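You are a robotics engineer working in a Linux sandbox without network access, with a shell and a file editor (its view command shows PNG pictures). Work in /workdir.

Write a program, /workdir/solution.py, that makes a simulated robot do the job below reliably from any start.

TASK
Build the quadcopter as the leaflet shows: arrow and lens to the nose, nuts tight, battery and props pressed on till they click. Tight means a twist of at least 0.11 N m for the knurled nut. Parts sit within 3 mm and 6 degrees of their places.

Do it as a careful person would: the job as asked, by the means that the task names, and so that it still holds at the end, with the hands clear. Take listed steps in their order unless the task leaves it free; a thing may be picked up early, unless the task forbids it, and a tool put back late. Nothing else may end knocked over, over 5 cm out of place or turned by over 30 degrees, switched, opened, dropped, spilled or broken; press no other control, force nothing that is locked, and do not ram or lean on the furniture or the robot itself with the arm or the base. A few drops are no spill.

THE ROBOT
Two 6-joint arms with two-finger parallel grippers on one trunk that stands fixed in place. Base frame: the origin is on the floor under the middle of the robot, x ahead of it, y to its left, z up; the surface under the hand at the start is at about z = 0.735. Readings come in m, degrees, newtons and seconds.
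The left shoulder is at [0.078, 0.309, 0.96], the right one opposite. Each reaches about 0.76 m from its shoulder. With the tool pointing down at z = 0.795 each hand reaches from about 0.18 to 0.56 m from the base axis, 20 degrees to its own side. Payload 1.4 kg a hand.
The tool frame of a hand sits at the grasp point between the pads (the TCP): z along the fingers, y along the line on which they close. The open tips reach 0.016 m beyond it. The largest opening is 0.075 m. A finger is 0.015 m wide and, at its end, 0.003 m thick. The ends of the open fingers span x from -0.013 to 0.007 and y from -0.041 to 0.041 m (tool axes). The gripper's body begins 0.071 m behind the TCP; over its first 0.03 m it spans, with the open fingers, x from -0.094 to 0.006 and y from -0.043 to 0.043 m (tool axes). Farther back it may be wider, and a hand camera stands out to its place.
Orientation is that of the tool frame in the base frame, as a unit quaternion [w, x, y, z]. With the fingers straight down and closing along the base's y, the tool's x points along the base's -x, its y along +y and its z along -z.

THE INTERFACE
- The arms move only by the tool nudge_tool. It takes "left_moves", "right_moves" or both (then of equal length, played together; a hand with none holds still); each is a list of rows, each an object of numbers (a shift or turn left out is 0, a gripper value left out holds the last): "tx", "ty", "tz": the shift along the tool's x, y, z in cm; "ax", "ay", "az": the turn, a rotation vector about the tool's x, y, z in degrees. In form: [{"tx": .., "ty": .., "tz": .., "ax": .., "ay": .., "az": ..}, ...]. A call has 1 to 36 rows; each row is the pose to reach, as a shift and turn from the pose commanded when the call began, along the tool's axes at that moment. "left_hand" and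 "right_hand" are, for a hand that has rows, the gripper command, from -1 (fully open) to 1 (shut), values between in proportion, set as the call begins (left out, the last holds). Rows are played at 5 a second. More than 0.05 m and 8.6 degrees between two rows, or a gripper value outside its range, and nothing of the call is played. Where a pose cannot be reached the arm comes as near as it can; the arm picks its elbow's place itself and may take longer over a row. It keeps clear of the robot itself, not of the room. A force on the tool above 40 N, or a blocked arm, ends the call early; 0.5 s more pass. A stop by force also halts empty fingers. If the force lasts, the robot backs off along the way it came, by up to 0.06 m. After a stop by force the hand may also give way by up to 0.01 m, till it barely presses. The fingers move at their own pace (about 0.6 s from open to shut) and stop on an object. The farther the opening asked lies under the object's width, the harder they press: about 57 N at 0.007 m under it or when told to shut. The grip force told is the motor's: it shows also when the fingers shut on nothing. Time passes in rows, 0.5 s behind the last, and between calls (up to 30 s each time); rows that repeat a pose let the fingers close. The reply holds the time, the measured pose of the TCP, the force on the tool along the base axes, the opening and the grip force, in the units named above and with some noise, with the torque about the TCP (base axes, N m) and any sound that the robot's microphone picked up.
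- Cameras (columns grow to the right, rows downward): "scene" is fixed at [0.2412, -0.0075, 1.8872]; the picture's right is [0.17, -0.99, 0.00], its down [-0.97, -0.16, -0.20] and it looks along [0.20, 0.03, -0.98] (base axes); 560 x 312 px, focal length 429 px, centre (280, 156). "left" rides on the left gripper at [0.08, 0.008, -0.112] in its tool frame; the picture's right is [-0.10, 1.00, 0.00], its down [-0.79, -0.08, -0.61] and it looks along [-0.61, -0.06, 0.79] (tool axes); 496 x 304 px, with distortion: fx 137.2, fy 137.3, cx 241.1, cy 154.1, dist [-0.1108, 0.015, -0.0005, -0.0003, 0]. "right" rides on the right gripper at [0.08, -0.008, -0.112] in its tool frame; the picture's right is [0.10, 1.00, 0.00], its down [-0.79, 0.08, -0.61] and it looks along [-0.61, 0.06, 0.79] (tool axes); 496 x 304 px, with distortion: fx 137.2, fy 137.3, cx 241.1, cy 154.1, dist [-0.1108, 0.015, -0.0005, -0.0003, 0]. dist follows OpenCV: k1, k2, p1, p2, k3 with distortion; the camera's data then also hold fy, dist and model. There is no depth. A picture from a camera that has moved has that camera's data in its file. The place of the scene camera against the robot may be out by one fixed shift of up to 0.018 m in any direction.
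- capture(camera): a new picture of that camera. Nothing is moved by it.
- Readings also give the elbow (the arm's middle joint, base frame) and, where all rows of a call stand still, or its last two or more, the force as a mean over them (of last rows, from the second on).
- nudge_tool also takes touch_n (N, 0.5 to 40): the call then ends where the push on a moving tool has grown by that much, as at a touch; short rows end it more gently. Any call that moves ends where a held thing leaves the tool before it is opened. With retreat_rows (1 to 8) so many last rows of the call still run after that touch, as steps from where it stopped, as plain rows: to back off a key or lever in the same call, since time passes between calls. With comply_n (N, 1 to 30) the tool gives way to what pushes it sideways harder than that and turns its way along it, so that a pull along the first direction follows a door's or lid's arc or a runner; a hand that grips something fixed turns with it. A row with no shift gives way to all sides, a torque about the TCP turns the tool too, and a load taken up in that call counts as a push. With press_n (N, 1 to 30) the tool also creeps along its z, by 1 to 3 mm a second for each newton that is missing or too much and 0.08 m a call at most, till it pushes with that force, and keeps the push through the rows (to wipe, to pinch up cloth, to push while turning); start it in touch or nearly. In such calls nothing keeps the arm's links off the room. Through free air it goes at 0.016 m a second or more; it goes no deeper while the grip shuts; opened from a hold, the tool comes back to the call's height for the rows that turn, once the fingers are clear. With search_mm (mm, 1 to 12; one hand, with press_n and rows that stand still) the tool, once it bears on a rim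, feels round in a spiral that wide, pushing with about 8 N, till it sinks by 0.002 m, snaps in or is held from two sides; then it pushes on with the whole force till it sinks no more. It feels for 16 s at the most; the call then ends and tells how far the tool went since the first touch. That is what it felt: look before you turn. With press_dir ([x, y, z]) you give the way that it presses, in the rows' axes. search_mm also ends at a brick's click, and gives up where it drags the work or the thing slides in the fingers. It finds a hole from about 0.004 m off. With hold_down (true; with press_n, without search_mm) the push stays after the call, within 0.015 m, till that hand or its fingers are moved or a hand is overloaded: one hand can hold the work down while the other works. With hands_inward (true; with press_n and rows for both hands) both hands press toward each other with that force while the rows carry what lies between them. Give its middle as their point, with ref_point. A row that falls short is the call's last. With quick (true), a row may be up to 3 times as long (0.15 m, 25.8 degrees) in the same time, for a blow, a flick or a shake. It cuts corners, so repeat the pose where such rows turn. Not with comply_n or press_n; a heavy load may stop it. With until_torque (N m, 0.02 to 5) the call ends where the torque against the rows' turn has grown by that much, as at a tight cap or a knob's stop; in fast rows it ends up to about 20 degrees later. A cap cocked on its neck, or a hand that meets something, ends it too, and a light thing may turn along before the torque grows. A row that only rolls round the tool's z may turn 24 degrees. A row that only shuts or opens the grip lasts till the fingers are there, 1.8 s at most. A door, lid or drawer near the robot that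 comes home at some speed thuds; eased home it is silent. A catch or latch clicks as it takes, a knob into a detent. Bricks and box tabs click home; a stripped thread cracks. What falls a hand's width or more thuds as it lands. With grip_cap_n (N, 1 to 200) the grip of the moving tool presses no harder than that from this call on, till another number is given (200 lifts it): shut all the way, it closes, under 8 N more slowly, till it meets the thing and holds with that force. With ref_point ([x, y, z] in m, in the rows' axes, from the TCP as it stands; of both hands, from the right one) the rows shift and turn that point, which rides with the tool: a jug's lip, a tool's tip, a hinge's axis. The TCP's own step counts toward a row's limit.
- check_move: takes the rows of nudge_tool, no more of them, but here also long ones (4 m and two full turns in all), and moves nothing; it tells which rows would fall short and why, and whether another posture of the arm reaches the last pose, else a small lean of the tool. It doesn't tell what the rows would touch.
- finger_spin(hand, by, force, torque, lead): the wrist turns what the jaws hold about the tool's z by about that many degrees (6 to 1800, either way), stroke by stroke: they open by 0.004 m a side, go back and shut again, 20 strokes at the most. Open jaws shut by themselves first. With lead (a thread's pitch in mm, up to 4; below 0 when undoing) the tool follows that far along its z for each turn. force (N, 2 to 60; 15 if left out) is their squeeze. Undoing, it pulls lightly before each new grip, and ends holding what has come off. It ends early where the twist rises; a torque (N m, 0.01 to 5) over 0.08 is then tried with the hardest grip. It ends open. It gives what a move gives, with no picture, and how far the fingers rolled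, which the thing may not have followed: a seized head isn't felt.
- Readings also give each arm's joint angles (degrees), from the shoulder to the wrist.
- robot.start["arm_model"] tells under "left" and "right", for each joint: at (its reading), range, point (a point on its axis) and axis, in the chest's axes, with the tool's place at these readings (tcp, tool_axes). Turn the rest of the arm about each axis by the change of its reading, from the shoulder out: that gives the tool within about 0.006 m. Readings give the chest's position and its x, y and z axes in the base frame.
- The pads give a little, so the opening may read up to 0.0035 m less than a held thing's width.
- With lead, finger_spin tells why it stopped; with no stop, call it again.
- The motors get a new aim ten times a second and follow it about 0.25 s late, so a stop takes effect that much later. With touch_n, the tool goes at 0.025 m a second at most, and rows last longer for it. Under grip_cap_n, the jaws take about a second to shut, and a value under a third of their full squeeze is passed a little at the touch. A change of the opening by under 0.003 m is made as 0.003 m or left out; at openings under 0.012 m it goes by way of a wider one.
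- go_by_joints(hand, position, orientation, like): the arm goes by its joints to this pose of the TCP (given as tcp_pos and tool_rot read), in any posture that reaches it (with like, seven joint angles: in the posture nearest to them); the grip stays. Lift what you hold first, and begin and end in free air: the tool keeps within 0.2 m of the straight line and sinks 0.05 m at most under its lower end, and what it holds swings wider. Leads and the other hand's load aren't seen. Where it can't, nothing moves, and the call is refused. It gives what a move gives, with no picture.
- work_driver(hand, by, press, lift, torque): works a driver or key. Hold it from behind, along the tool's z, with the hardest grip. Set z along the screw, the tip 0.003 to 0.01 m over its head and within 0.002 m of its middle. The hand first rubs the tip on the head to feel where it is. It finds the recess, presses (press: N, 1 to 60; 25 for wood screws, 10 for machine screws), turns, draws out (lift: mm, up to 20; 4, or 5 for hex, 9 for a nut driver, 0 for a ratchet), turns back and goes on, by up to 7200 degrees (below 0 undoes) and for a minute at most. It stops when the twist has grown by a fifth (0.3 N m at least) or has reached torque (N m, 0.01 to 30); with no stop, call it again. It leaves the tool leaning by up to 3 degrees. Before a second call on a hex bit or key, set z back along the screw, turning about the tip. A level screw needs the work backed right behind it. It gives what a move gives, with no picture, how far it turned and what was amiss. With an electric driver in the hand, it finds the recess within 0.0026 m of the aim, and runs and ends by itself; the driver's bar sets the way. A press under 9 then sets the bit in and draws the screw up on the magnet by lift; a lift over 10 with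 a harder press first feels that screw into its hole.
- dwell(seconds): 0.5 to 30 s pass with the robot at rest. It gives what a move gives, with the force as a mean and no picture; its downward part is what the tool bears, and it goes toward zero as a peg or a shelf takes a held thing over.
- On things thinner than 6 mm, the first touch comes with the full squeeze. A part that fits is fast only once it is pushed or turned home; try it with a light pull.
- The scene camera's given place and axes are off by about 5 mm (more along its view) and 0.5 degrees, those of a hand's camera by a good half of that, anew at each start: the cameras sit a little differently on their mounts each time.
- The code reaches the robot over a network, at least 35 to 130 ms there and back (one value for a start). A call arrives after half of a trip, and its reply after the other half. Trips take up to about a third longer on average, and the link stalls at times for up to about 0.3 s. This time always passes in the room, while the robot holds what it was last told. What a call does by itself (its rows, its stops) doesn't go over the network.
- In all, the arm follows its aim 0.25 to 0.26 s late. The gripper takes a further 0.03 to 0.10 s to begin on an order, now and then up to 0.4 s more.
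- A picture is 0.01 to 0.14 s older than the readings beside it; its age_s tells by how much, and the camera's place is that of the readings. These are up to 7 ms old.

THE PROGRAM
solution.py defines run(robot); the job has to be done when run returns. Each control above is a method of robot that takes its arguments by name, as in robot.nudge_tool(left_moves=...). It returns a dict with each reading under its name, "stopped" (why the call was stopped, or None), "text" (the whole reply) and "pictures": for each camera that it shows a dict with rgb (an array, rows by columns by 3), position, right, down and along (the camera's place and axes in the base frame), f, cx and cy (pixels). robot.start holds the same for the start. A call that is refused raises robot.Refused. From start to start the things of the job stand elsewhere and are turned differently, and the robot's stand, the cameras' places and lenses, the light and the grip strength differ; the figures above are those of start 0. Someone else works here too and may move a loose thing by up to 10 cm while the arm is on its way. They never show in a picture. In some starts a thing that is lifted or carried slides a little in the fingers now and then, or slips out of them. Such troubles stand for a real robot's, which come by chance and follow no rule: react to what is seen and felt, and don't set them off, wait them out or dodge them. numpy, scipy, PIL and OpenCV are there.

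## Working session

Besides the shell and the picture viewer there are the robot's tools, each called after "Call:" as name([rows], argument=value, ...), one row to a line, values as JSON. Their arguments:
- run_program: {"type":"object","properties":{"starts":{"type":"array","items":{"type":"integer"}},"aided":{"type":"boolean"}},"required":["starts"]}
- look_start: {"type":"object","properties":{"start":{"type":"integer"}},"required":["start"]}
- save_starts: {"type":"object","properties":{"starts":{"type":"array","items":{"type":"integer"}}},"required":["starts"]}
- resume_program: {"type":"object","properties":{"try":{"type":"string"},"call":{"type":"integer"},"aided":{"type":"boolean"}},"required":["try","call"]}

Start 0 reads:
time_s: 0.0
left_tcp_pos: [0.2827, 0.4304, 0.9907]
left_tool_rot: [-0.007, -0.005, 1.0, 0.003]
left_wrist_force: [0.7, -0.3, -0.9]
left_ft_torque: [-0.02, -0.03, 0.0]
left_opening: 0.0749
left_grip_force: 0.0
left_joint angles: [-25.8, 6.0, 0.0, 96.0, 78.6, 90.6, -25.2]
left_elbow: [0.1031, 0.3209, 1.223]
right_tcp_pos: [0.298, -0.1475, 1.0004]
right_tool_rot: [-0.003, -0.005, 1.0, 0.004]
right_wrist_force: [0.2, -0.2, 0.0]
right_ft_torque: [0.02, 0.0, 0.01]
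right_opening: 0.0749
right_grip_force: 0.0
right_joint angles: [28.2, 10.9, 0.0, 88.0, 81.1, 89.4, 27.6]
right_elbow: [0.1219, -0.2671, 1.2189]
chest position: [0.0001, 0.0001, 0.96]
chest axes: [[1.0, 0.0, 0.0], [0.0, 1.0, 0.0], [0.0, 0.0, 1.0]]
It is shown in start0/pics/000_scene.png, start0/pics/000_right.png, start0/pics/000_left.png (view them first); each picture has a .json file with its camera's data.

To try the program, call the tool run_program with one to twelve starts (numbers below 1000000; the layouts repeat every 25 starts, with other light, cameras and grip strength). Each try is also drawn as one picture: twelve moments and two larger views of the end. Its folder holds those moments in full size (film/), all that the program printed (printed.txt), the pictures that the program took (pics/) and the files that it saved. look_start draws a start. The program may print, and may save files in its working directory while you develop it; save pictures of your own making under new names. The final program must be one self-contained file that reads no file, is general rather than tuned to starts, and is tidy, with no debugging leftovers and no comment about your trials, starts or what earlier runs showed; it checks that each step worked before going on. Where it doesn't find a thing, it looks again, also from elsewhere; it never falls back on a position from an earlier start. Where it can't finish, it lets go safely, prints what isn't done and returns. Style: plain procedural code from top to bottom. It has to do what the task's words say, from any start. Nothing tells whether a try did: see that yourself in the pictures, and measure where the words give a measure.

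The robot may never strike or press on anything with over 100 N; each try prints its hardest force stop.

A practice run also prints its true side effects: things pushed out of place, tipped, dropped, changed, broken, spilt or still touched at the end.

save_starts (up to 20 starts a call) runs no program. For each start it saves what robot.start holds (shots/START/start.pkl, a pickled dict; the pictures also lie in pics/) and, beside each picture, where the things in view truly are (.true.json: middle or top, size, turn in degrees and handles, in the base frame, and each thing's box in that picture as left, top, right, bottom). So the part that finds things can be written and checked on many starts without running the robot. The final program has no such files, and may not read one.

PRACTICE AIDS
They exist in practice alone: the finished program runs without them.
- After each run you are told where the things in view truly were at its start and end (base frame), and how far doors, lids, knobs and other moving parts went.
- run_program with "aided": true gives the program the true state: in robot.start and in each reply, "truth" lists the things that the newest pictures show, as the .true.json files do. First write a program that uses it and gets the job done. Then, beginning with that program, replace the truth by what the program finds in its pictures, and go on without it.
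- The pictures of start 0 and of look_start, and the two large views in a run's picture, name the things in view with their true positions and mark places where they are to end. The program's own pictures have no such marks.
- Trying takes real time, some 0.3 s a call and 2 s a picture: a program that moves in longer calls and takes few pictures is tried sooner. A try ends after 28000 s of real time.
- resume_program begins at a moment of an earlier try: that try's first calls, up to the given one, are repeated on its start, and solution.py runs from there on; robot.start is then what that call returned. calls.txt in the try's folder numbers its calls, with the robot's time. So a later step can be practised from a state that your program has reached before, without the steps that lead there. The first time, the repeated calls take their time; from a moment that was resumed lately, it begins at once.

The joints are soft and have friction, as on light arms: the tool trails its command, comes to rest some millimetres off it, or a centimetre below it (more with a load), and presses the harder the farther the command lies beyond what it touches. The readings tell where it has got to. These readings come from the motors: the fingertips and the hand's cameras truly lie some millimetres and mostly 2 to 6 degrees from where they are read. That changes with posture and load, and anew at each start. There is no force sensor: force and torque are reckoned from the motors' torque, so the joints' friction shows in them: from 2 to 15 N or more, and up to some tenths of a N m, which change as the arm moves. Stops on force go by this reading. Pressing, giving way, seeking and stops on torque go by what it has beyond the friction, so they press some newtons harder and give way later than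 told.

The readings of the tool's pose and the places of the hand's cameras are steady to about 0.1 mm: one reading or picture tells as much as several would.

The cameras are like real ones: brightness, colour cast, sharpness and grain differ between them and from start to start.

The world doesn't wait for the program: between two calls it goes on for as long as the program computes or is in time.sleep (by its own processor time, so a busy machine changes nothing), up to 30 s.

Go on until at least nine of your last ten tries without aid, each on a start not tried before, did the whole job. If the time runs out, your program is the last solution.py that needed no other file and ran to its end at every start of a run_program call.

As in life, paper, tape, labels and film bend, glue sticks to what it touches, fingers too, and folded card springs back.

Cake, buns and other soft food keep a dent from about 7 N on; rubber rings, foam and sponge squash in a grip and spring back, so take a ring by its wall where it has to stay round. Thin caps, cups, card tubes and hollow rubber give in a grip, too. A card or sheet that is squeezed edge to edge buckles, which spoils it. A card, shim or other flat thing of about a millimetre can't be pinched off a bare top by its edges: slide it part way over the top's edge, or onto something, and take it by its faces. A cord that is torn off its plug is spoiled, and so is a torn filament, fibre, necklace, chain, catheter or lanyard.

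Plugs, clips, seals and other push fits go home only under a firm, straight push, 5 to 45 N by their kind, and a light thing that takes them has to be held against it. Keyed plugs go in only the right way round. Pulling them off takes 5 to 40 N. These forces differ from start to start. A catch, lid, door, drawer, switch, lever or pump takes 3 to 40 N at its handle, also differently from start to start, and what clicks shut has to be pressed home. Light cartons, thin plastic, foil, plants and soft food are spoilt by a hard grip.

```bash
cd /workdir; ls -laR . | head -50; cat start0/pics/*.json; nproc; free -g; python3 -V
```

```text
.:
total 16
drwxr-xr-x  4 agent agent 4096 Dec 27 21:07 .
drwxr-xr-x 22 root  root  4096 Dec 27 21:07 ..
drwxr-xr-x  2 agent agent 4096 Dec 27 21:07 pics
drwxr-xr-x  3 agent agent 4096 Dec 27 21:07 start0

./pics:
total 8
drwxr-xr-x 2 agent agent 4096 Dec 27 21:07 .
drwxr-xr-x 4 agent agent 4096 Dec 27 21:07 ..

./start0:
total 12
drwxr-xr-x 3 agent agent 4096 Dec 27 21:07 .
drwxr-xr-x 4 agent agent 4096 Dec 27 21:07 ..
drwxr-xr-x 2 agent agent 4096 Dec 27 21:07 pics

./start0/pics:
total 824
drwxr-xr-x 2 agent agent   4096 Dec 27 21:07 .
drwxr-xr-x 3 agent agent   4096 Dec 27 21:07 ..
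-rw-r--r-- 1 agent agent    277 Jan  1  1970 000_left.json
-rw-r--r-- 1 agent agent 259869 Jan  1  1970 000_left.png
-rw-r--r-- 1 agent agent    278 Jan  1  1970 000_right.json
-rw-r--r-- 1 agent agent 260659 Jan  1  1970 000_right.png
-rw-r--r-- 1 agent agent    197 Jan  1  1970 000_scene.json
-rw-r--r-- 1 agent agent 298319 Jan  1  1970 000_scene.png
{"position": [0.2047, 0.4373, 1.1032], "right": [0.0889, 0.9961, 0.0054], "down": [0.7966, -0.0744, 0.5999], "along": [0.5979, -0.049, -0.8001], "f": 137.2, "cx": 241.1, "cy": 154.1, "fy": 137.3, "dist": [-0.1108, 0.015, -0.0005, -0.0003, 0], "model": "radial", "age_s": 0.036}{"position": [0.2178, -0.1578, 1.1125], "right": [-0.1061, 0.9943, 0.0112], "down": [0.7907, 0.0776, 0.6072], "along": [0.6028, 0.0732, -0.7945], "f": 137.2, "cx": 241.1, "cy": 154.1, "fy": 137.3, "dist": [-0.1108, 0.015, -0.0005, -0.0003, 0], "model": "radial", "age_s": 0.037}{"position": [0.2412, -0.0075, 1.8872], "right": [0.1665, -0.986, 0.0], "down": [-0.9654, -0.163, -0.2036], "along": [0.2008, 0.0339, -0.9791], "f": 428.6, "cx": 280.0, "cy": 156.0, "age_s": 0.054}2
               total        used        free      shared  buff/cache   available
Mem:               3           0           3           0           0           3
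Swap:              0           0           0
Python 3.13.15
```

View /workdir/start0/pics/000_scene.png

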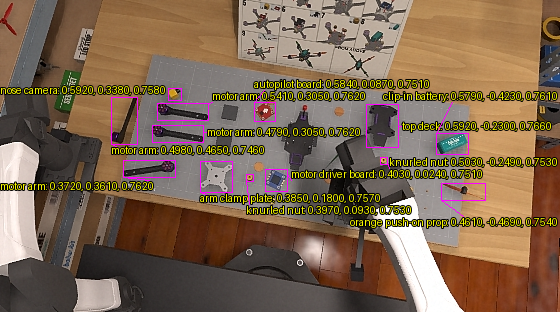

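View /workdir/start0/pics/000_right.png

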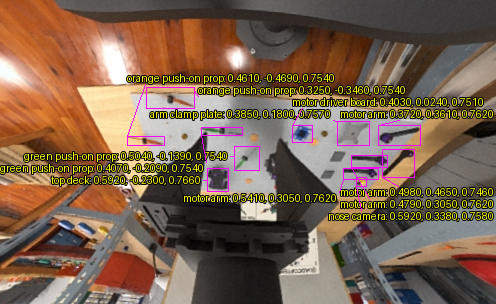

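View /workdir/start0/pics/000_left.png

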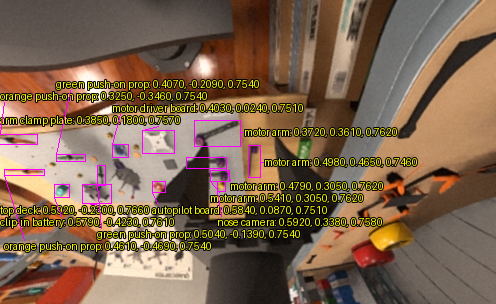

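Call:
save_starts(starts=[0,1,2,3,4,5,6,7,8,9,10,11,12,13,14,15,16,17,18,19])

```text
shots/0: start.pkl, pics/000_scene.true.json, pics/000_right.true.json, pics/000_left.true.json
shots/1: start.pkl, pics/000_scene.true.json, pics/000_right.true.json, pics/000_left.true.json
shots/2: start.pkl, pics/000_scene.true.json, pics/000_right.true.json, pics/000_left.true.json
shots/3: start.pkl, pics/000_scene.true.json, pics/000_right.true.json, pics/000_left.true.json
shots/4: start.pkl, pics/000_scene.true.json, pics/000_right.true.json, pics/000_left.true.json
shots/5: start.pkl, pics/000_scene.true.json, pics/000_right.true.json, pics/000_left.true.json
shots/6: start.pkl, pics/000_scene.true.json, pics/000_right.true.json, pics/000_left.true.json
shots/7: start.pkl, pics/000_scene.true.json, pics/000_right.true.json, pics/000_left.true.json
shots/8: start.pkl, pics/000_scene.true.json, pics/000_right.true.json, pics/000_left.true.json
shots/9: start.pkl, pics/000_scene.true.json, pics/000_right.true.json, pics/000_left.true.json
shots/10: start.pkl, pics/000_scene.true.json, pics/000_right.true.json, pics/000_left.true.json
shots/11: start.pkl, pics/000_scene.true.json, pics/000_right.true.json, pics/000_left.true.json
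shots/12: start.pkl, pics/000_scene.true.json, pics/000_right.true.json, pics/000_left.true.json
shots/13: start.pkl, pics/000_scene.true.json, pics/000_right.true.json, pics/000_left.true.json
shots/14: start.pkl, pics/000_scene.true.json, pics/000_right.true.json, pics/000_left.true.json
shots/15: start.pkl, pics/000_scene.true.json, pics/000_right.true.json, pics/000_left.true.json
shots/16: start.pkl, pics/000_scene.true.json, pics/000_right.true.json, pics/000_left.true.json
shots/17: start.pkl, pics/000_scene.true.json, pics/000_right.true.json, pics/000_left.true.json
shots/18: start.pkl, pics/000_scene.true.json, pics/000_right.true.json, pics/000_left.true.json
shots/19: start.pkl, pics/000_scene.true.json, pics/000_right.true.json, pics/000_left.true.json
```

Call:
look_start(start=1)

```text
time_s: 0.0
left_tcp_pos: [0.3169, 0.1117, 0.963]
left_tool_rot: [0.004, 0.004, 1.0, 0.004]
left_wrist_force: [-0.5, -0.3, -0.2]
left_ft_torque: [0.01, -0.01, -0.01]
left_opening: 0.075
left_grip_force: 0.1
left_joint angles: [32.4, 18.2, 0.0, 87.2, 74.4, 90.6, 31.9]
left_elbow: [0.1473, 0.2449, 1.211]
right_tcp_pos: [0.2473, -0.4839, 1.0095]
right_tool_rot: [0.001, 0.006, 1.0, -0.001]
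right_wrist_force: [0.1, 0.2, -0.3]
right_ft_torque: [-0.01, 0.02, -0.03]
right_opening: 0.075
right_grip_force: 0.0
right_joint angles: [-38.5, 5.3, 0.0, 92.3, 82.2, 90.1, -37.9]
right_elbow: [0.095, -0.3278, 1.2229]
chest position: [-0.0, -0.0001, 0.96]
chest axes: [[1.0, 0.0, 0.0], [0.0, 1.0, 0.0], [0.0, 0.0, 1.0]]
pictures: runs/002_start1/pics/000_scene.png, runs/002_start1/pics/000_right.png, runs/002_start1/pics/000_left.png
```

```bash
cd /workdir; ls -R shots/0 runs; cat shots/0/pics/000_scene.true.json; echo; python3 -c "
import pickle
s=pickle.load(open('shots/0/start.pkl','rb'))
for k,v in s.items():
    if k=='pictures':
        for c,p in v.items(): print(c,{a:(b if a!='rgb' else b.shape) for a,b in p.items()})
    else: print(k,repr(v))
"; pip list 2>/dev/null; which gcc g++ cc clang
```

```text
runs:
002_start1

runs/002_start1:
pics

runs/002_start1/pics:
000_left.json
000_left.png
000_right.json
000_right.png
000_scene.json
000_scene.png

shots/0:
pics
start.pkl

shots/0/pics:
000_left.json
000_left.png
000_left.true.json
000_right.json
000_right.png
000_right.true.json
000_scene.json
000_scene.png
000_scene.true.json
{"time_s": 0.0, "things": [{"name": "motor arm", "centre": [0.498, 0.465, 0.746], "size": [0.136, 0.029, 0.031], "yaw": 176.0, "tilt": 91, "foot_top_z": [0.727, 0.765], "box": [111, 97, 137, 144]}, {"name": "motor arm", "centre": [0.372, 0.361, 0.762], "size": [0.136, 0.029, 0.031], "yaw": -71.0, "tilt": 0, "foot_top_z": [0.747, 0.778], "box": [123, 160, 175, 177]}, {"name": "motor arm", "centre": [0.479, 0.305, 0.762], "size": [0.136, 0.029, 0.031], "yaw": 90.0, "tilt": 0, "foot_top_z": [0.747, 0.778], "box": [152, 125, 203, 142]}, {"name": "motor arm", "centre": [0.541, 0.305, 0.762], "size": [0.136, 0.029, 0.031], "yaw": 90.0, "tilt":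 0, "foot_top_z": [0.747, 0.778], "box": [157, 103, 208, 120]}, {"name": "arm clamp plate", "centre": [0.385, 0.18, 0.757], "size": [0.072, 0.072, 0.003], "yaw": -90.0, "tilt": 0, "foot_top_z": [0.756, 0.759], "box": [200, 161, 232, 192]}, {"name": "motor driver board", "centre": [0.403, 0.024, 0.751], "size": [0.044, 0.044, 0.008], "yaw": 164.0, "tilt": 0, "foot_top_z": [0.747, 0.755], "box": [265, 169, 287, 191]}, {"name": "autopilot board", "centre": [0.584, 0.087, 0.751], "size": [0.041, 0.041, 0.008], "yaw": 45.0, "tilt": 0, "foot_top_z": [0.747, 0.755], "box": [254, 102, 275, 121]}, {"name": "nose camera", "centre": [0.592, 0.338, 0.758], "size": [0.02, 0.031, 0.023], "yaw": 41.0, "tilt": 0, "foot_top_z": [0.747, 0.77], "box": [168, 88, 181, 100]}, {"name": "top deck", "centre": [0.592, -0.23, 0.766], "size": [0.072, 0.114, 0.038], "yaw": -90.0, "tilt": 0, "foot_top_z": [0.747, 0.785], "box": [366, 104, 398, 147]}, {"name": "knurled nut", "centre": [0.397, 0.093, 0.753], "size": [0.017, 0.017, 0.012], "yaw": 0.0, "tilt": 0, "foot_top_z": [0.747, 0.759], "box": [246, 174, 253, 181]}, {"name": "knurled nut", "centre": [0.503, -0.249, 0.753], "size": [0.017, 0.017, 0.012], "yaw": -12.0, "tilt": 0, "foot_top_z": [0.747, 0.759], "box": [380, 157, 387, 164]}, {"name": "clip-in battery", "centre": [0.579, -0.423, 0.761], "size": [0.032, 0.072, 0.028], "yaw": -148.0, "tilt": 0, "foot_top_z": [0.747, 0.775], "box": [436, 133, 468, 154]}, {"name": "orange push-on prop", "centre": [0.325, -0.346, 0.754], "size": [0.127, 0.015, 0.02], "yaw": 71.0, "tilt": 90, "foot_top_z": [0.747, 0.762]}, {"name": "green push-on prop", "centre": [0.504, -0.139, 0.754], "size": [0.127, 0.015, 0.02], "yaw": -34.0, "tilt": 90, "foot_top_z": [0.747, 0.762]}, {"name": "orange push-on prop", "centre":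 [0.461, -0.469, 0.754], "size": [0.127, 0.015, 0.02], "yaw": 78.0, "tilt": 90, "foot_top_z": [0.747, 0.762], "box": [441, 183, 485, 200]}, {"name": "green push-on prop", "centre": [0.407, -0.209, 0.754], "size": [0.127, 0.015, 0.02], "yaw": -96.0, "tilt": 90, "foot_top_z": [0.747, 0.762]}]}
stopped None
text 'time_s: 0.0\nleft_tcp_pos: [0.2827, 0.4304, 0.9907]\nleft_tool_rot: [-0.007, -0.005, 1.0, 0.003]\nleft_wrist_force: [0.7, -0.3, -0.9]\nleft_ft_torque: [-0.02, -0.03, 0.0]\nleft_opening: 0.0749\nleft_grip_force: 0.0\nleft_joint angles: [-25.8, 6.0, 0.0, 96.0, 78.6, 90.6, -25.2]\nleft_elbow: [0.1031, 0.3209, 1.223]\nright_tcp_pos: [0.298, -0.1475, 1.0004]\nright_tool_rot: [-0.003, -0.005, 1.0, 0.004]\nright_wrist_force: [0.2, -0.2, 0.0]\nright_ft_torque: [0.02, 0.0, 0.01]\nright_opening: 0.0749\nright_grip_force: 0.0\nright_joint angles: [28.2, 10.9, 0.0, 88.0, 81.1, 89.4, 27.6]\nright_elbow: [0.1219, -0.2671, 1.2189]\nchest position: [0.0001, 0.0001, 0.96]\nchest axes: [[1.0, 0.0, 0.0], [0.0, 1.0, 0.0], [0.0, 0.0, 1.0]]'
time_s 0.0
left_tcp_pos [0.2827, 0.4304, 0.9907]
left_tool_rot [-0.007, -0.005, 1.0, 0.003]
left_wrist_force [0.7, -0.3, -0.9]
left_ft_torque [-0.02, -0.03, 0.0]
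left_opening 0.0749
left_grip_force 0.0
left_joint angles [-25.8, 6.0, 0.0, 96.0, 78.6, 90.6, -25.2]
left_elbow [0.1031, 0.3209, 1.223]
right_tcp_pos [0.298, -0.1475, 1.0004]
right_tool_rot [-0.003, -0.005, 1.0, 0.004]
right_wrist_force [0.2, -0.2, 0.0]
right_ft_torque [0.02, 0.0, 0.01]
right_opening 0.0749
right_grip_force 0.0
right_joint angles [28.2, 10.9, 0.0, 88.0, 81.1, 89.4, 27.6]
right_elbow [0.1219, -0.2671, 1.2189]
chest position [0.0001, 0.0001, 0.96]
chest axes [[1.0, 0.0, 0.0], [0.0, 1.0, 0.0], [0.0, 0.0, 1.0]]
scene {'position': array([ 0.2412, -0.0075,  1.8872]), 'right': array([ 0.1665, -0.986 ,  0.    ]), 'down': array([-0.9654, -0.163 , -0.2036]), 'along': array([ 0.2008,  0.0339, -0.9791]), 'f': 428.6, 'cx': 280.0, 'cy': 156.0, 'age_s': 0.054, 'rgb': (312, 560, 3)}
right {'position': array([ 0.2178, -0.1578,  1.1125]), 'right': array([-0.1061,  0.9943,  0.0112]), 'down': array([0.7907, 0.0776, 0.6072]), 'along': array([ 0.6028,  0.0732, -0.7945]), 'f': 137.2, 'cx': 241.1, 'cy': 154.1, 'fy': 137.3, 'dist': array([-0.1108,  0.015 , -0.0005, -0.0003,  0.    ]), 'model': 'radial', 'age_s': 0.037, 'rgb': (304, 496, 3)}
left {'position': array([0.2047, 0.4373, 1.1032]), 'right': array([0.0889, 0.9961, 0.0054]), 'down': array([ 0.7966, -0.0744,  0.5999]), 'along': array([ 0.5979, -0.049 , -0.8001]), 'f': 137.2, 'cx': 241.1, 'cy': 154.1, 'fy': 137.3, 'dist': array([-0.1108,  0.015 , -0.0005, -0.0003,  0.    ]), 'model': 'radial', 'age_s': 0.036, 'rgb': (304, 496, 3)}
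arm_model {'left': {'at': [-25.78, 5.96, 0.0, 96.03, 78.6, 90.62, -25.21], 'range': [[-148.0, 173.0], [-88.0, 118.0], [0.0, 0.0], [2.0, 175.0], [-88.0, 88.0], [2.0, 178.0], [-118.0, 118.0]], 'point': [[0.06, 0.3, -0.0409], [0.078, 0.3087, 0.0], [0.078, 0.3087, 0.0], [0.1027, 0.3206, 0.2626], [0.3297, 0.4303, 0.2704], [0.3646, 0.4471, 0.196], [0.3285, 0.4301, 0.1611]], 'axis': [[0.0, 0.0, -1.0], [-0.435, 0.9005, 0.0], [0.0, 0.0, 0.0], [-0.435, 0.9005, 0.0], [-0.435, 0.9005, 0.0], [0.9004, 0.4349, -0.0102], [0.0138, -0.0053, 0.9999]], 'slides': [False, False, False, False, False, False, False], 'tcp': [0.2827, 0.4304, 0.0307], 'tool_axes': [[-0.9999, -0.01, 0.0138], [-0.01, 0.9999, 0.0054], [-0.0138, 0.0053, -0.9999]]}, 'right': {'at': [28.18, 10.91, 0.0, 88.04, 81.14, 89.38, 27.6], 'range': [[-148.0, 173.0], [-88.0, 118.0], [0.0, 0.0], [2.0, 175.0], [-88.0, 88.0], [2.0, 178.0], [-118.0, 118.0]], 'point': [[0.06, -0.3, -0.0409], [0.0776, -0.2905, 0.0], [0.0776, -0.2905, 0.0], [0.1217, -0.2669, 0.2592], [0.3432, -0.1482, 0.2804], [0.3779, -0.1296, 0.2063], [0.3429, -0.148, 0.1711]], 'axis': [[0.0, 0.0, 1.0], [-0.4723, 0.8814, 0.0], [0.0, 0.0, 0.0], [-0.4723, 0.8814, 0.0], [-0.4723, 0.8814, 0.0], [-0.8814, -0.4723, 0.0016], [-0.0065, 0.0087, -0.9999]], 'slides': [False, False, False, False, False, False, False], 'tcp': [0.298, -0.1473, 0.0404], 'tool_axes': [[-0.9999, -0.0103, 0.0064], [-0.0102, 0.9999, 0.0088], [-0.0065, 0.0087, -0.9999]]}}which: no gcc in (/usr/local/sbin:/usr/local/bin:/usr/sbin:/usr/bin:/sbin:/bin)
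which: no g++ in (/usr/local/sbin:/usr/local/bin:/usr/sbin:/usr/bin:/sbin:/bin)
which: no cc in (/usr/local/sbin:/usr/local/bin:/usr/sbin:/usr/bin:/sbin:/bin)
which: no clang in (/usr/local/sbin:/usr/local/bin:/usr/sbin:/usr/bin:/sbin:/bin)
```

View /workdir/runs/002_start1/pics/000_scene.png

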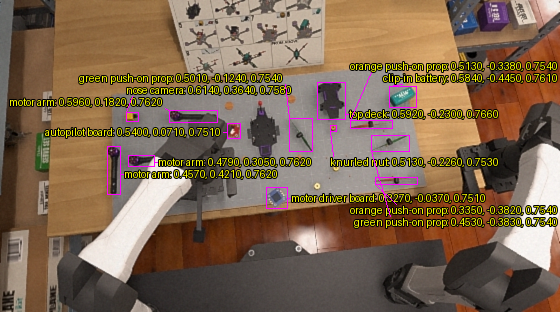

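```bash
cd /workdir; mkdir -p v; cat > up.py <<'E'
import sys,cv2
def up(src,dst,k=3,box=None):
    im=cv2.imread(src)
    if box: im=im[box[1]:box[3],box[0]:box[2]]
    cv2.imwrite(dst,cv2.resize(im,None,fx=k,fy=k,interpolation=cv2.INTER_CUBIC))
if __name__=='__main__':
    up(sys.argv[1],sys.argv[2],float(sys.argv[3]),list(map(int,sys.argv[4:8])) or None)
E
python3 up.py shots/0/pics/000_scene.png v/a.png 3; python3 up.py shots/1/pics/000_scene.png v/b.png 3; python3 -c "
import numpy,scipy,cv2,PIL;print(numpy.__version__,scipy.__version__,cv2.__version__,PIL.__version__)
import pkgutil;print([m.name for m in pkgutil.iter_modules() if 'site-packages' in str(m.module_finder)])"
```

```text
2.3.5 1.16.1 4.12.0 12.3.0
['OpenGL', 'PIL', 'absl', 'etils', 'fsspec', 'glfw', 'importlib_resources', 'mujoco', 'numpy', 'scipy', 'typing_extensions', 'zipp']
```

View /workdir/v/a.png

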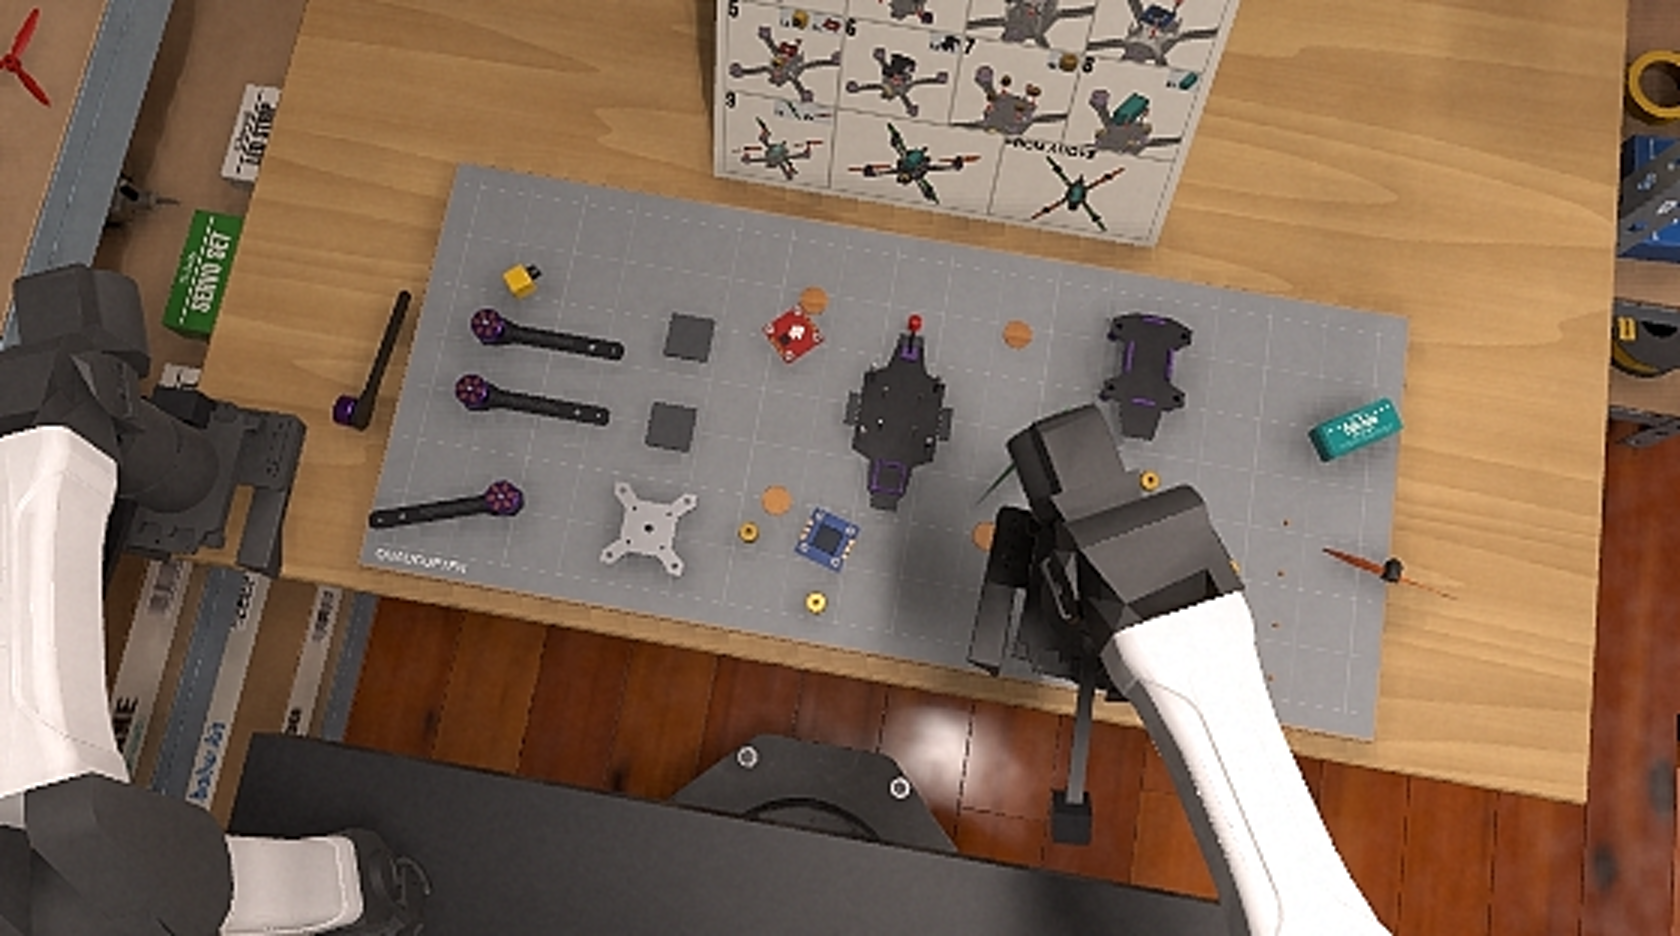

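View /workdir/v/b.png

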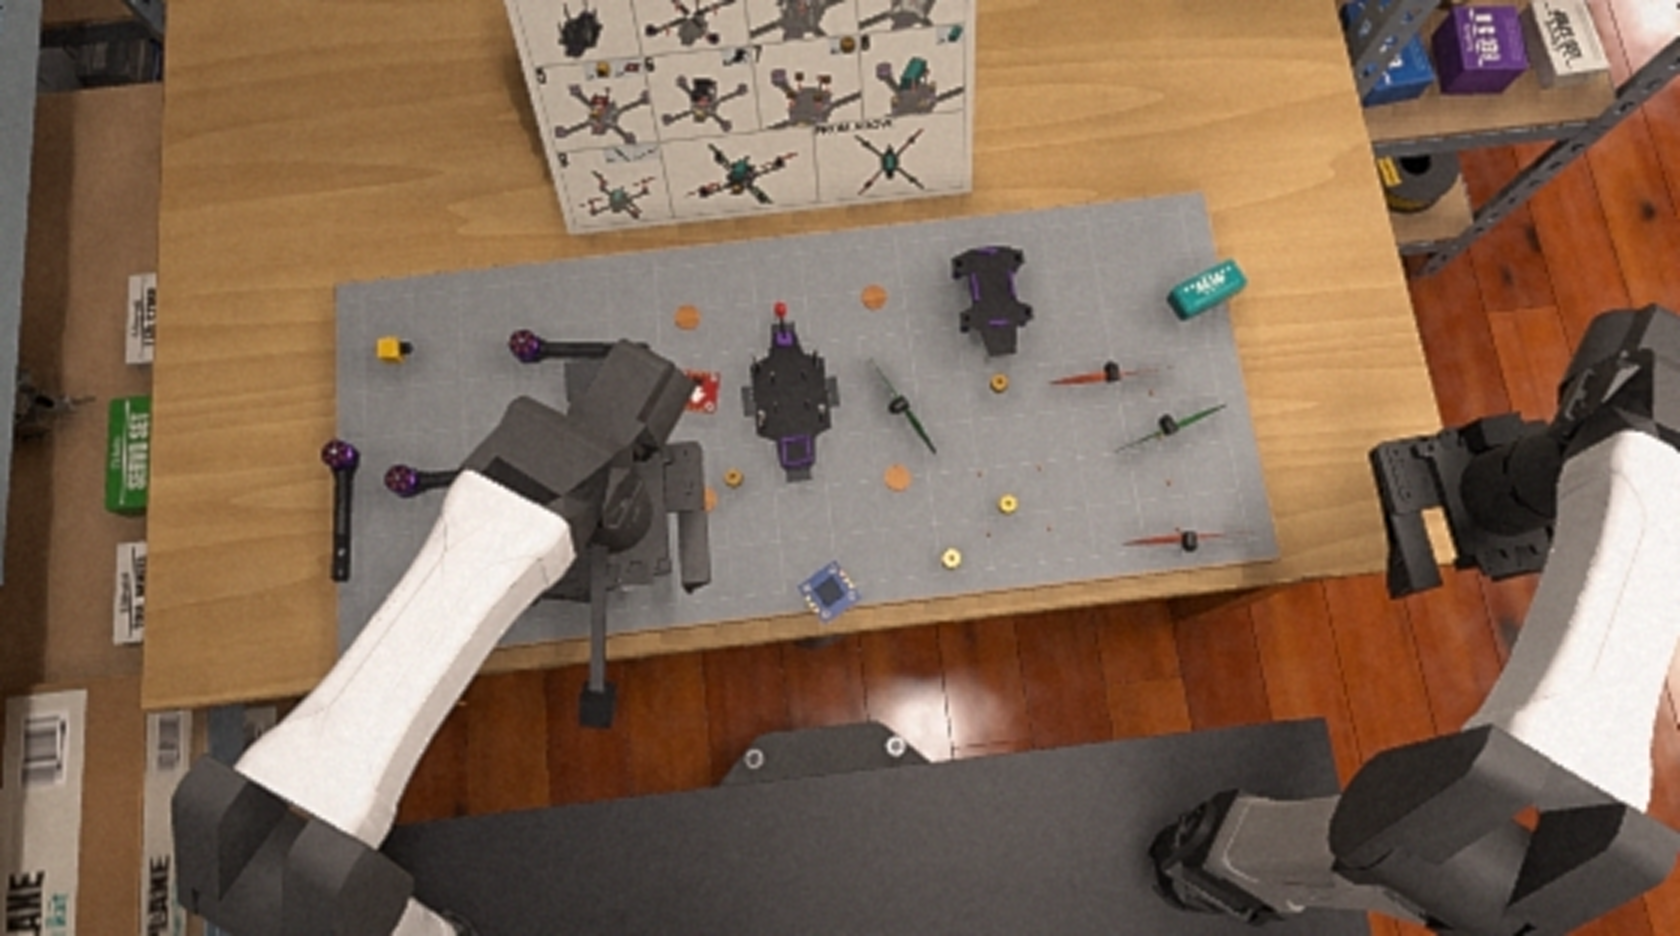

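Call:
save_starts(starts=[20,21,22,23,24,25,26,27,28,29])

```text
shots/20: start.pkl, pics/000_scene.true.json, pics/000_right.true.json, pics/000_left.true.json
shots/21: start.pkl, pics/000_scene.true.json, pics/000_right.true.json, pics/000_left.true.json
shots/22: start.pkl, pics/000_scene.true.json, pics/000_right.true.json, pics/000_left.true.json
shots/23: start.pkl, pics/000_scene.true.json, pics/000_right.true.json, pics/000_left.true.json
shots/24: start.pkl, pics/000_scene.true.json, pics/000_right.true.json, pics/000_left.true.json
shots/25: start.pkl, pics/000_scene.true.json, pics/000_right.true.json, pics/000_left.true.json
shots/26: start.pkl, pics/000_scene.true.json, pics/000_right.true.json, pics/000_left.true.json
shots/27: start.pkl, pics/000_scene.true.json, pics/000_right.true.json, pics/000_left.true.json
shots/28: start.pkl, pics/000_scene.true.json, pics/000_right.true.json, pics/000_left.true.json
shots/29: start.pkl, pics/000_scene.true.json, pics/000_right.true.json, pics/000_left.true.json
```

```bash
cd /workdir; cat > tr.py <<'E'
import json,sys,glob
def truth(s):
    out={}
    for c in ['scene','left','right']:
        for t in json.load(open(f'shots/{s}/pics/000_{c}.true.json'))['things']:
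            out[(t['name'],tuple(t['centre']))]=t
    return sorted(out.values(),key=lambda t:t['name'])
if __name__=='__main__':
  for s in sys.argv[1:]:
    print('start',s)
    for t in truth(s): print('  ',t['name'],t['centre'],t['size'],t['yaw'],t['tilt'],t['foot_top_z'],{k:v for k,v in t.items() if k not in('name','centre','size','yaw','tilt','foot_top_z','box')})
E
python3 tr.py 0 1 2 3 25
```

```text
start 0
   arm clamp plate [0.385, 0.18, 0.757] [0.072, 0.072, 0.003] -90.0 0 [0.756, 0.759] {}
   autopilot board [0.584, 0.087, 0.751] [0.041, 0.041, 0.008] 45.0 0 [0.747, 0.755] {}
   clip-in battery [0.579, -0.423, 0.761] [0.032, 0.072, 0.028] -148.0 0 [0.747, 0.775] {}
   green push-on prop [0.504, -0.139, 0.754] [0.127, 0.015, 0.02] -34.0 90 [0.747, 0.762] {}
   green push-on prop [0.407, -0.209, 0.754] [0.127, 0.015, 0.02] -96.0 90 [0.747, 0.762] {}
   knurled nut [0.397, 0.093, 0.753] [0.017, 0.017, 0.012] 0.0 0 [0.747, 0.759] {}
   knurled nut [0.503, -0.249, 0.753] [0.017, 0.017, 0.012] -12.0 0 [0.747, 0.759] {}
   motor arm [0.498, 0.465, 0.746] [0.136, 0.029, 0.031] 176.0 91 [0.727, 0.765] {}
   motor arm [0.372, 0.361, 0.762] [0.136, 0.029, 0.031] -71.0 0 [0.747, 0.778] {}
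   motor arm [0.479, 0.305, 0.762] [0.136, 0.029, 0.031] 90.0 0 [0.747, 0.778] {}
   motor arm [0.541, 0.305, 0.762] [0.136, 0.029, 0.031] 90.0 0 [0.747, 0.778] {}
   motor driver board [0.403, 0.024, 0.751] [0.044, 0.044, 0.008] 164.0 0 [0.747, 0.755] {}
   nose camera [0.592, 0.338, 0.758] [0.02, 0.031, 0.023] 41.0 0 [0.747, 0.77] {}
   orange push-on prop [0.325, -0.346, 0.754] [0.127, 0.015, 0.02] 71.0 90 [0.747, 0.762] {}
   orange push-on prop [0.461, -0.469, 0.754] [0.127, 0.015, 0.02] 78.0 90 [0.747, 0.762] {}
   top deck [0.592, -0.23, 0.766] [0.072, 0.114, 0.038] -90.0 0 [0.747, 0.785] {}
start 1
   arm clamp plate [0.385, 0.18, 0.757] [0.072, 0.072, 0.003] -90.0 0 [0.756, 0.759] {}
   autopilot board [0.54, 0.071, 0.751] [0.041, 0.041, 0.008] -103.0 0 [0.747, 0.755] {}
   clip-in battery [0.584, -0.445, 0.761] [0.032, 0.072, 0.028] -159.0 0 [0.747, 0.775] {}
   green push-on prop [0.501, -0.124, 0.754] [0.127, 0.015, 0.02] -154.0 90 [0.747, 0.762] {}
   green push-on prop [0.453, -0.383, 0.754] [0.127, 0.015, 0.02] 106.0 90 [0.747, 0.762] {}
   knurled nut [0.513, -0.226, 0.753] [0.017, 0.017, 0.012] -177.0 0 [0.747, 0.759] {}
   knurled nut [0.345, -0.155, 0.753] [0.017, 0.017, 0.012] 28.0 0 [0.747, 0.759] {}
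   motor arm [0.355, 0.305, 0.762] [0.136, 0.029, 0.031] 90.0 0 [0.747, 0.778] {}
   motor arm [0.457, 0.421, 0.762] [0.136, 0.029, 0.031] -2.0 0 [0.747, 0.778] {}
   motor arm [0.479, 0.305, 0.762] [0.136, 0.029, 0.031] 90.0 0 [0.747, 0.778] {}
   motor arm [0.596, 0.182, 0.762] [0.136, 0.029, 0.031] 83.0 0 [0.747, 0.778] {}
   motor driver board [0.327, -0.037, 0.751] [0.044, 0.044, 0.008] -151.0 0 [0.747, 0.755] {}
   nose camera [0.614, 0.364, 0.758] [0.02, 0.031, 0.023] -1.0 0 [0.747, 0.77] {}
   orange push-on prop [0.335, -0.382, 0.754] [0.127, 0.015, 0.02] -91.0 90 [0.747, 0.762] {}
   orange push-on prop [0.513, -0.338, 0.754] [0.127, 0.015, 0.02] 91.0 90 [0.747, 0.762] {}
   top deck [0.592, -0.23, 0.766] [0.072, 0.114, 0.038] -90.0 0 [0.747, 0.785] {}
start 2
   arm clamp plate [0.335, 0.13, 0.757] [0.072, 0.072, 0.003] -90.0 0 [0.756, 0.759] {}
   autopilot board [0.511, 0.234, 0.751] [0.041, 0.041, 0.008] 92.0 0 [0.747, 0.755] {}
   clip-in battery [0.503, -0.356, 0.761] [0.032, 0.072, 0.028] 108.0 0 [0.747, 0.775] {}
   green push-on prop [0.392, -0.425, 0.757] [0.127, 0.015, 0.02] -90.0 0 [0.747, 0.766] {}
   knurled nut [0.434, -0.004, 0.753] [0.017, 0.017, 0.012] -96.0 0 [0.747, 0.759] {}
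   knurled nut [0.335, -0.163, 0.753] [0.017, 0.017, 0.012] -45.0 0 [0.747, 0.759] {}
   knurled nut [0.48, -0.145, 0.753] [0.017, 0.017, 0.012] -2.0 0 [0.747, 0.759] {}
   knurled nut [0.399, -0.181, 0.753] [0.017, 0.017, 0.012] -133.0 0 [0.747, 0.759] {}
   motor arm [0.307, -0.021, 0.762] [0.136, 0.029, 0.031] 159.0 0 [0.747, 0.778] {}
   motor arm [0.328, 0.414, 0.758] [0.136, 0.029, 0.031] -98.0 7 [0.735, 0.782] {}
   motor arm [0.451, 0.058, 0.762] [0.136, 0.029, 0.031] 174.0 0 [0.747, 0.778] {}
   motor arm [0.546, 0.298, 0.762] [0.136, 0.029, 0.031] 2.0 0 [0.747, 0.778] {}
   motor driver board [0.47, 0.132, 0.756] [0.044, 0.044, 0.008] 79.0 4 [0.75, 0.761] {}
   nose camera [0.632, -0.071, 0.758] [0.02, 0.031, 0.023] -80.0 0 [0.747, 0.77] {}
   orange push-on prop [0.305, -0.303, 0.755] [0.127, 0.015, 0.02] -156.0 93 [0.744, 0.765] {}
   top deck [0.542, -0.28, 0.766] [0.072, 0.114, 0.038] -90.0 0 [0.747, 0.785] {}
start 3
   arm clamp plate [0.435, 0.28, 0.757] [0.072, 0.072, 0.003] -90.0 0 [0.756, 0.759] {}
   autopilot board [0.605, 0.289, 0.756] [0.041, 0.041, 0.008] 118.0 7 [0.749, 0.762] {}
   clip-in battery [0.613, -0.238, 0.761] [0.032, 0.072, 0.028] 152.0 0 [0.747, 0.775] {}
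   green push-on prop [0.497, -0.297, 0.754] [0.127, 0.015, 0.02] 83.0 90 [0.747, 0.762] {}
   green push-on prop [0.43, 0.003, 0.754] [0.127, 0.015, 0.02] -41.0 90 [0.747, 0.762] {}
   knurled nut [0.449, -0.368, 0.753] [0.017, 0.017, 0.012] -106.0 0 [0.747, 0.759] {}
   knurled nut [0.446, 0.108, 0.753] [0.017, 0.017, 0.012] -73.0 0 [0.747, 0.759] {}
   motor arm [0.373, 0.47, 0.762] [0.136, 0.029, 0.031] -96.0 0 [0.747, 0.778] {}
   motor arm [0.458, 0.55, 0.762] [0.136, 0.029, 0.031] -82.0 0 [0.747, 0.778] {}
   motor arm [0.529, 0.405, 0.762] [0.136, 0.029, 0.031] 90.0 0 [0.747, 0.778] {}
   motor arm [0.622, 0.536, 0.761] [0.136, 0.029, 0.031] 169.0 28 [0.734, 0.788] {}
   motor driver board [0.485, 0.19, 0.753] [0.044, 0.044, 0.008] 149.0 4 [0.747, 0.759] {}
   nose camera [0.591, 0.459, 0.758] [0.02, 0.031, 0.023] 74.0 0 [0.747, 0.77] {}
   orange push-on prop [0.4, -0.275, 0.757] [0.127, 0.015, 0.02] -90.0 0 [0.747, 0.766] {}
   orange push-on prop [0.538, -0.275, 0.757] [0.127, 0.015, 0.02] -90.0 0 [0.747, 0.766] {}
   top deck [0.593, -0.105, 0.766] [0.072, 0.114, 0.038] 168.0 0 [0.747, 0.785] {}
start 25
   arm clamp plate [0.385, 0.18, 0.757] [0.072, 0.072, 0.003] -90.0 0 [0.756, 0.759] {}
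   autopilot board [0.584, 0.087, 0.751] [0.041, 0.041, 0.008] 45.0 0 [0.747, 0.755] {}
   clip-in battery [0.579, -0.423, 0.761] [0.032, 0.072, 0.028] -148.0 0 [0.747, 0.775] {}
   green push-on prop [0.504, -0.139, 0.754] [0.127, 0.015, 0.02] -34.0 90 [0.747, 0.762] {}
   knurled nut [0.346, 0.024, 0.753] [0.017, 0.017, 0.012] 100.0 0 [0.747, 0.759] {}
   knurled nut [0.397, 0.093, 0.753] [0.017, 0.017, 0.012] 0.0 0 [0.747, 0.759] {}
   knurled nut [0.503, -0.249, 0.753] [0.017, 0.017, 0.012] -12.0 0 [0.747, 0.759] {}
   knurled nut [0.436, -0.327, 0.753] [0.017, 0.017, 0.012] -18.0 0 [0.747, 0.759] {}
   motor arm [0.498, 0.465, 0.746] [0.136, 0.029, 0.031] 176.0 91 [0.727, 0.765] {}
   motor arm [0.372, 0.361, 0.762] [0.136, 0.029, 0.031] -71.0 0 [0.747, 0.778] {}
   motor arm [0.479, 0.305, 0.762] [0.136, 0.029, 0.031] 90.0 0 [0.747, 0.778] {}
   motor arm [0.541, 0.305, 0.762] [0.136, 0.029, 0.031] 90.0 0 [0.747, 0.778] {}
   motor driver board [0.403, 0.024, 0.751] [0.044, 0.044, 0.008] 164.0 0 [0.747, 0.755] {}
   nose camera [0.592, 0.338, 0.758] [0.02, 0.031, 0.023] 41.0 0 [0.747, 0.77] {}
   orange push-on prop [0.325, -0.346, 0.754] [0.127, 0.015, 0.02] 71.0 90 [0.747, 0.762] {}
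   top deck [0.592, -0.23, 0.766] [0.072, 0.114, 0.038] -90.0 0 [0.747, 0.785] {}
```

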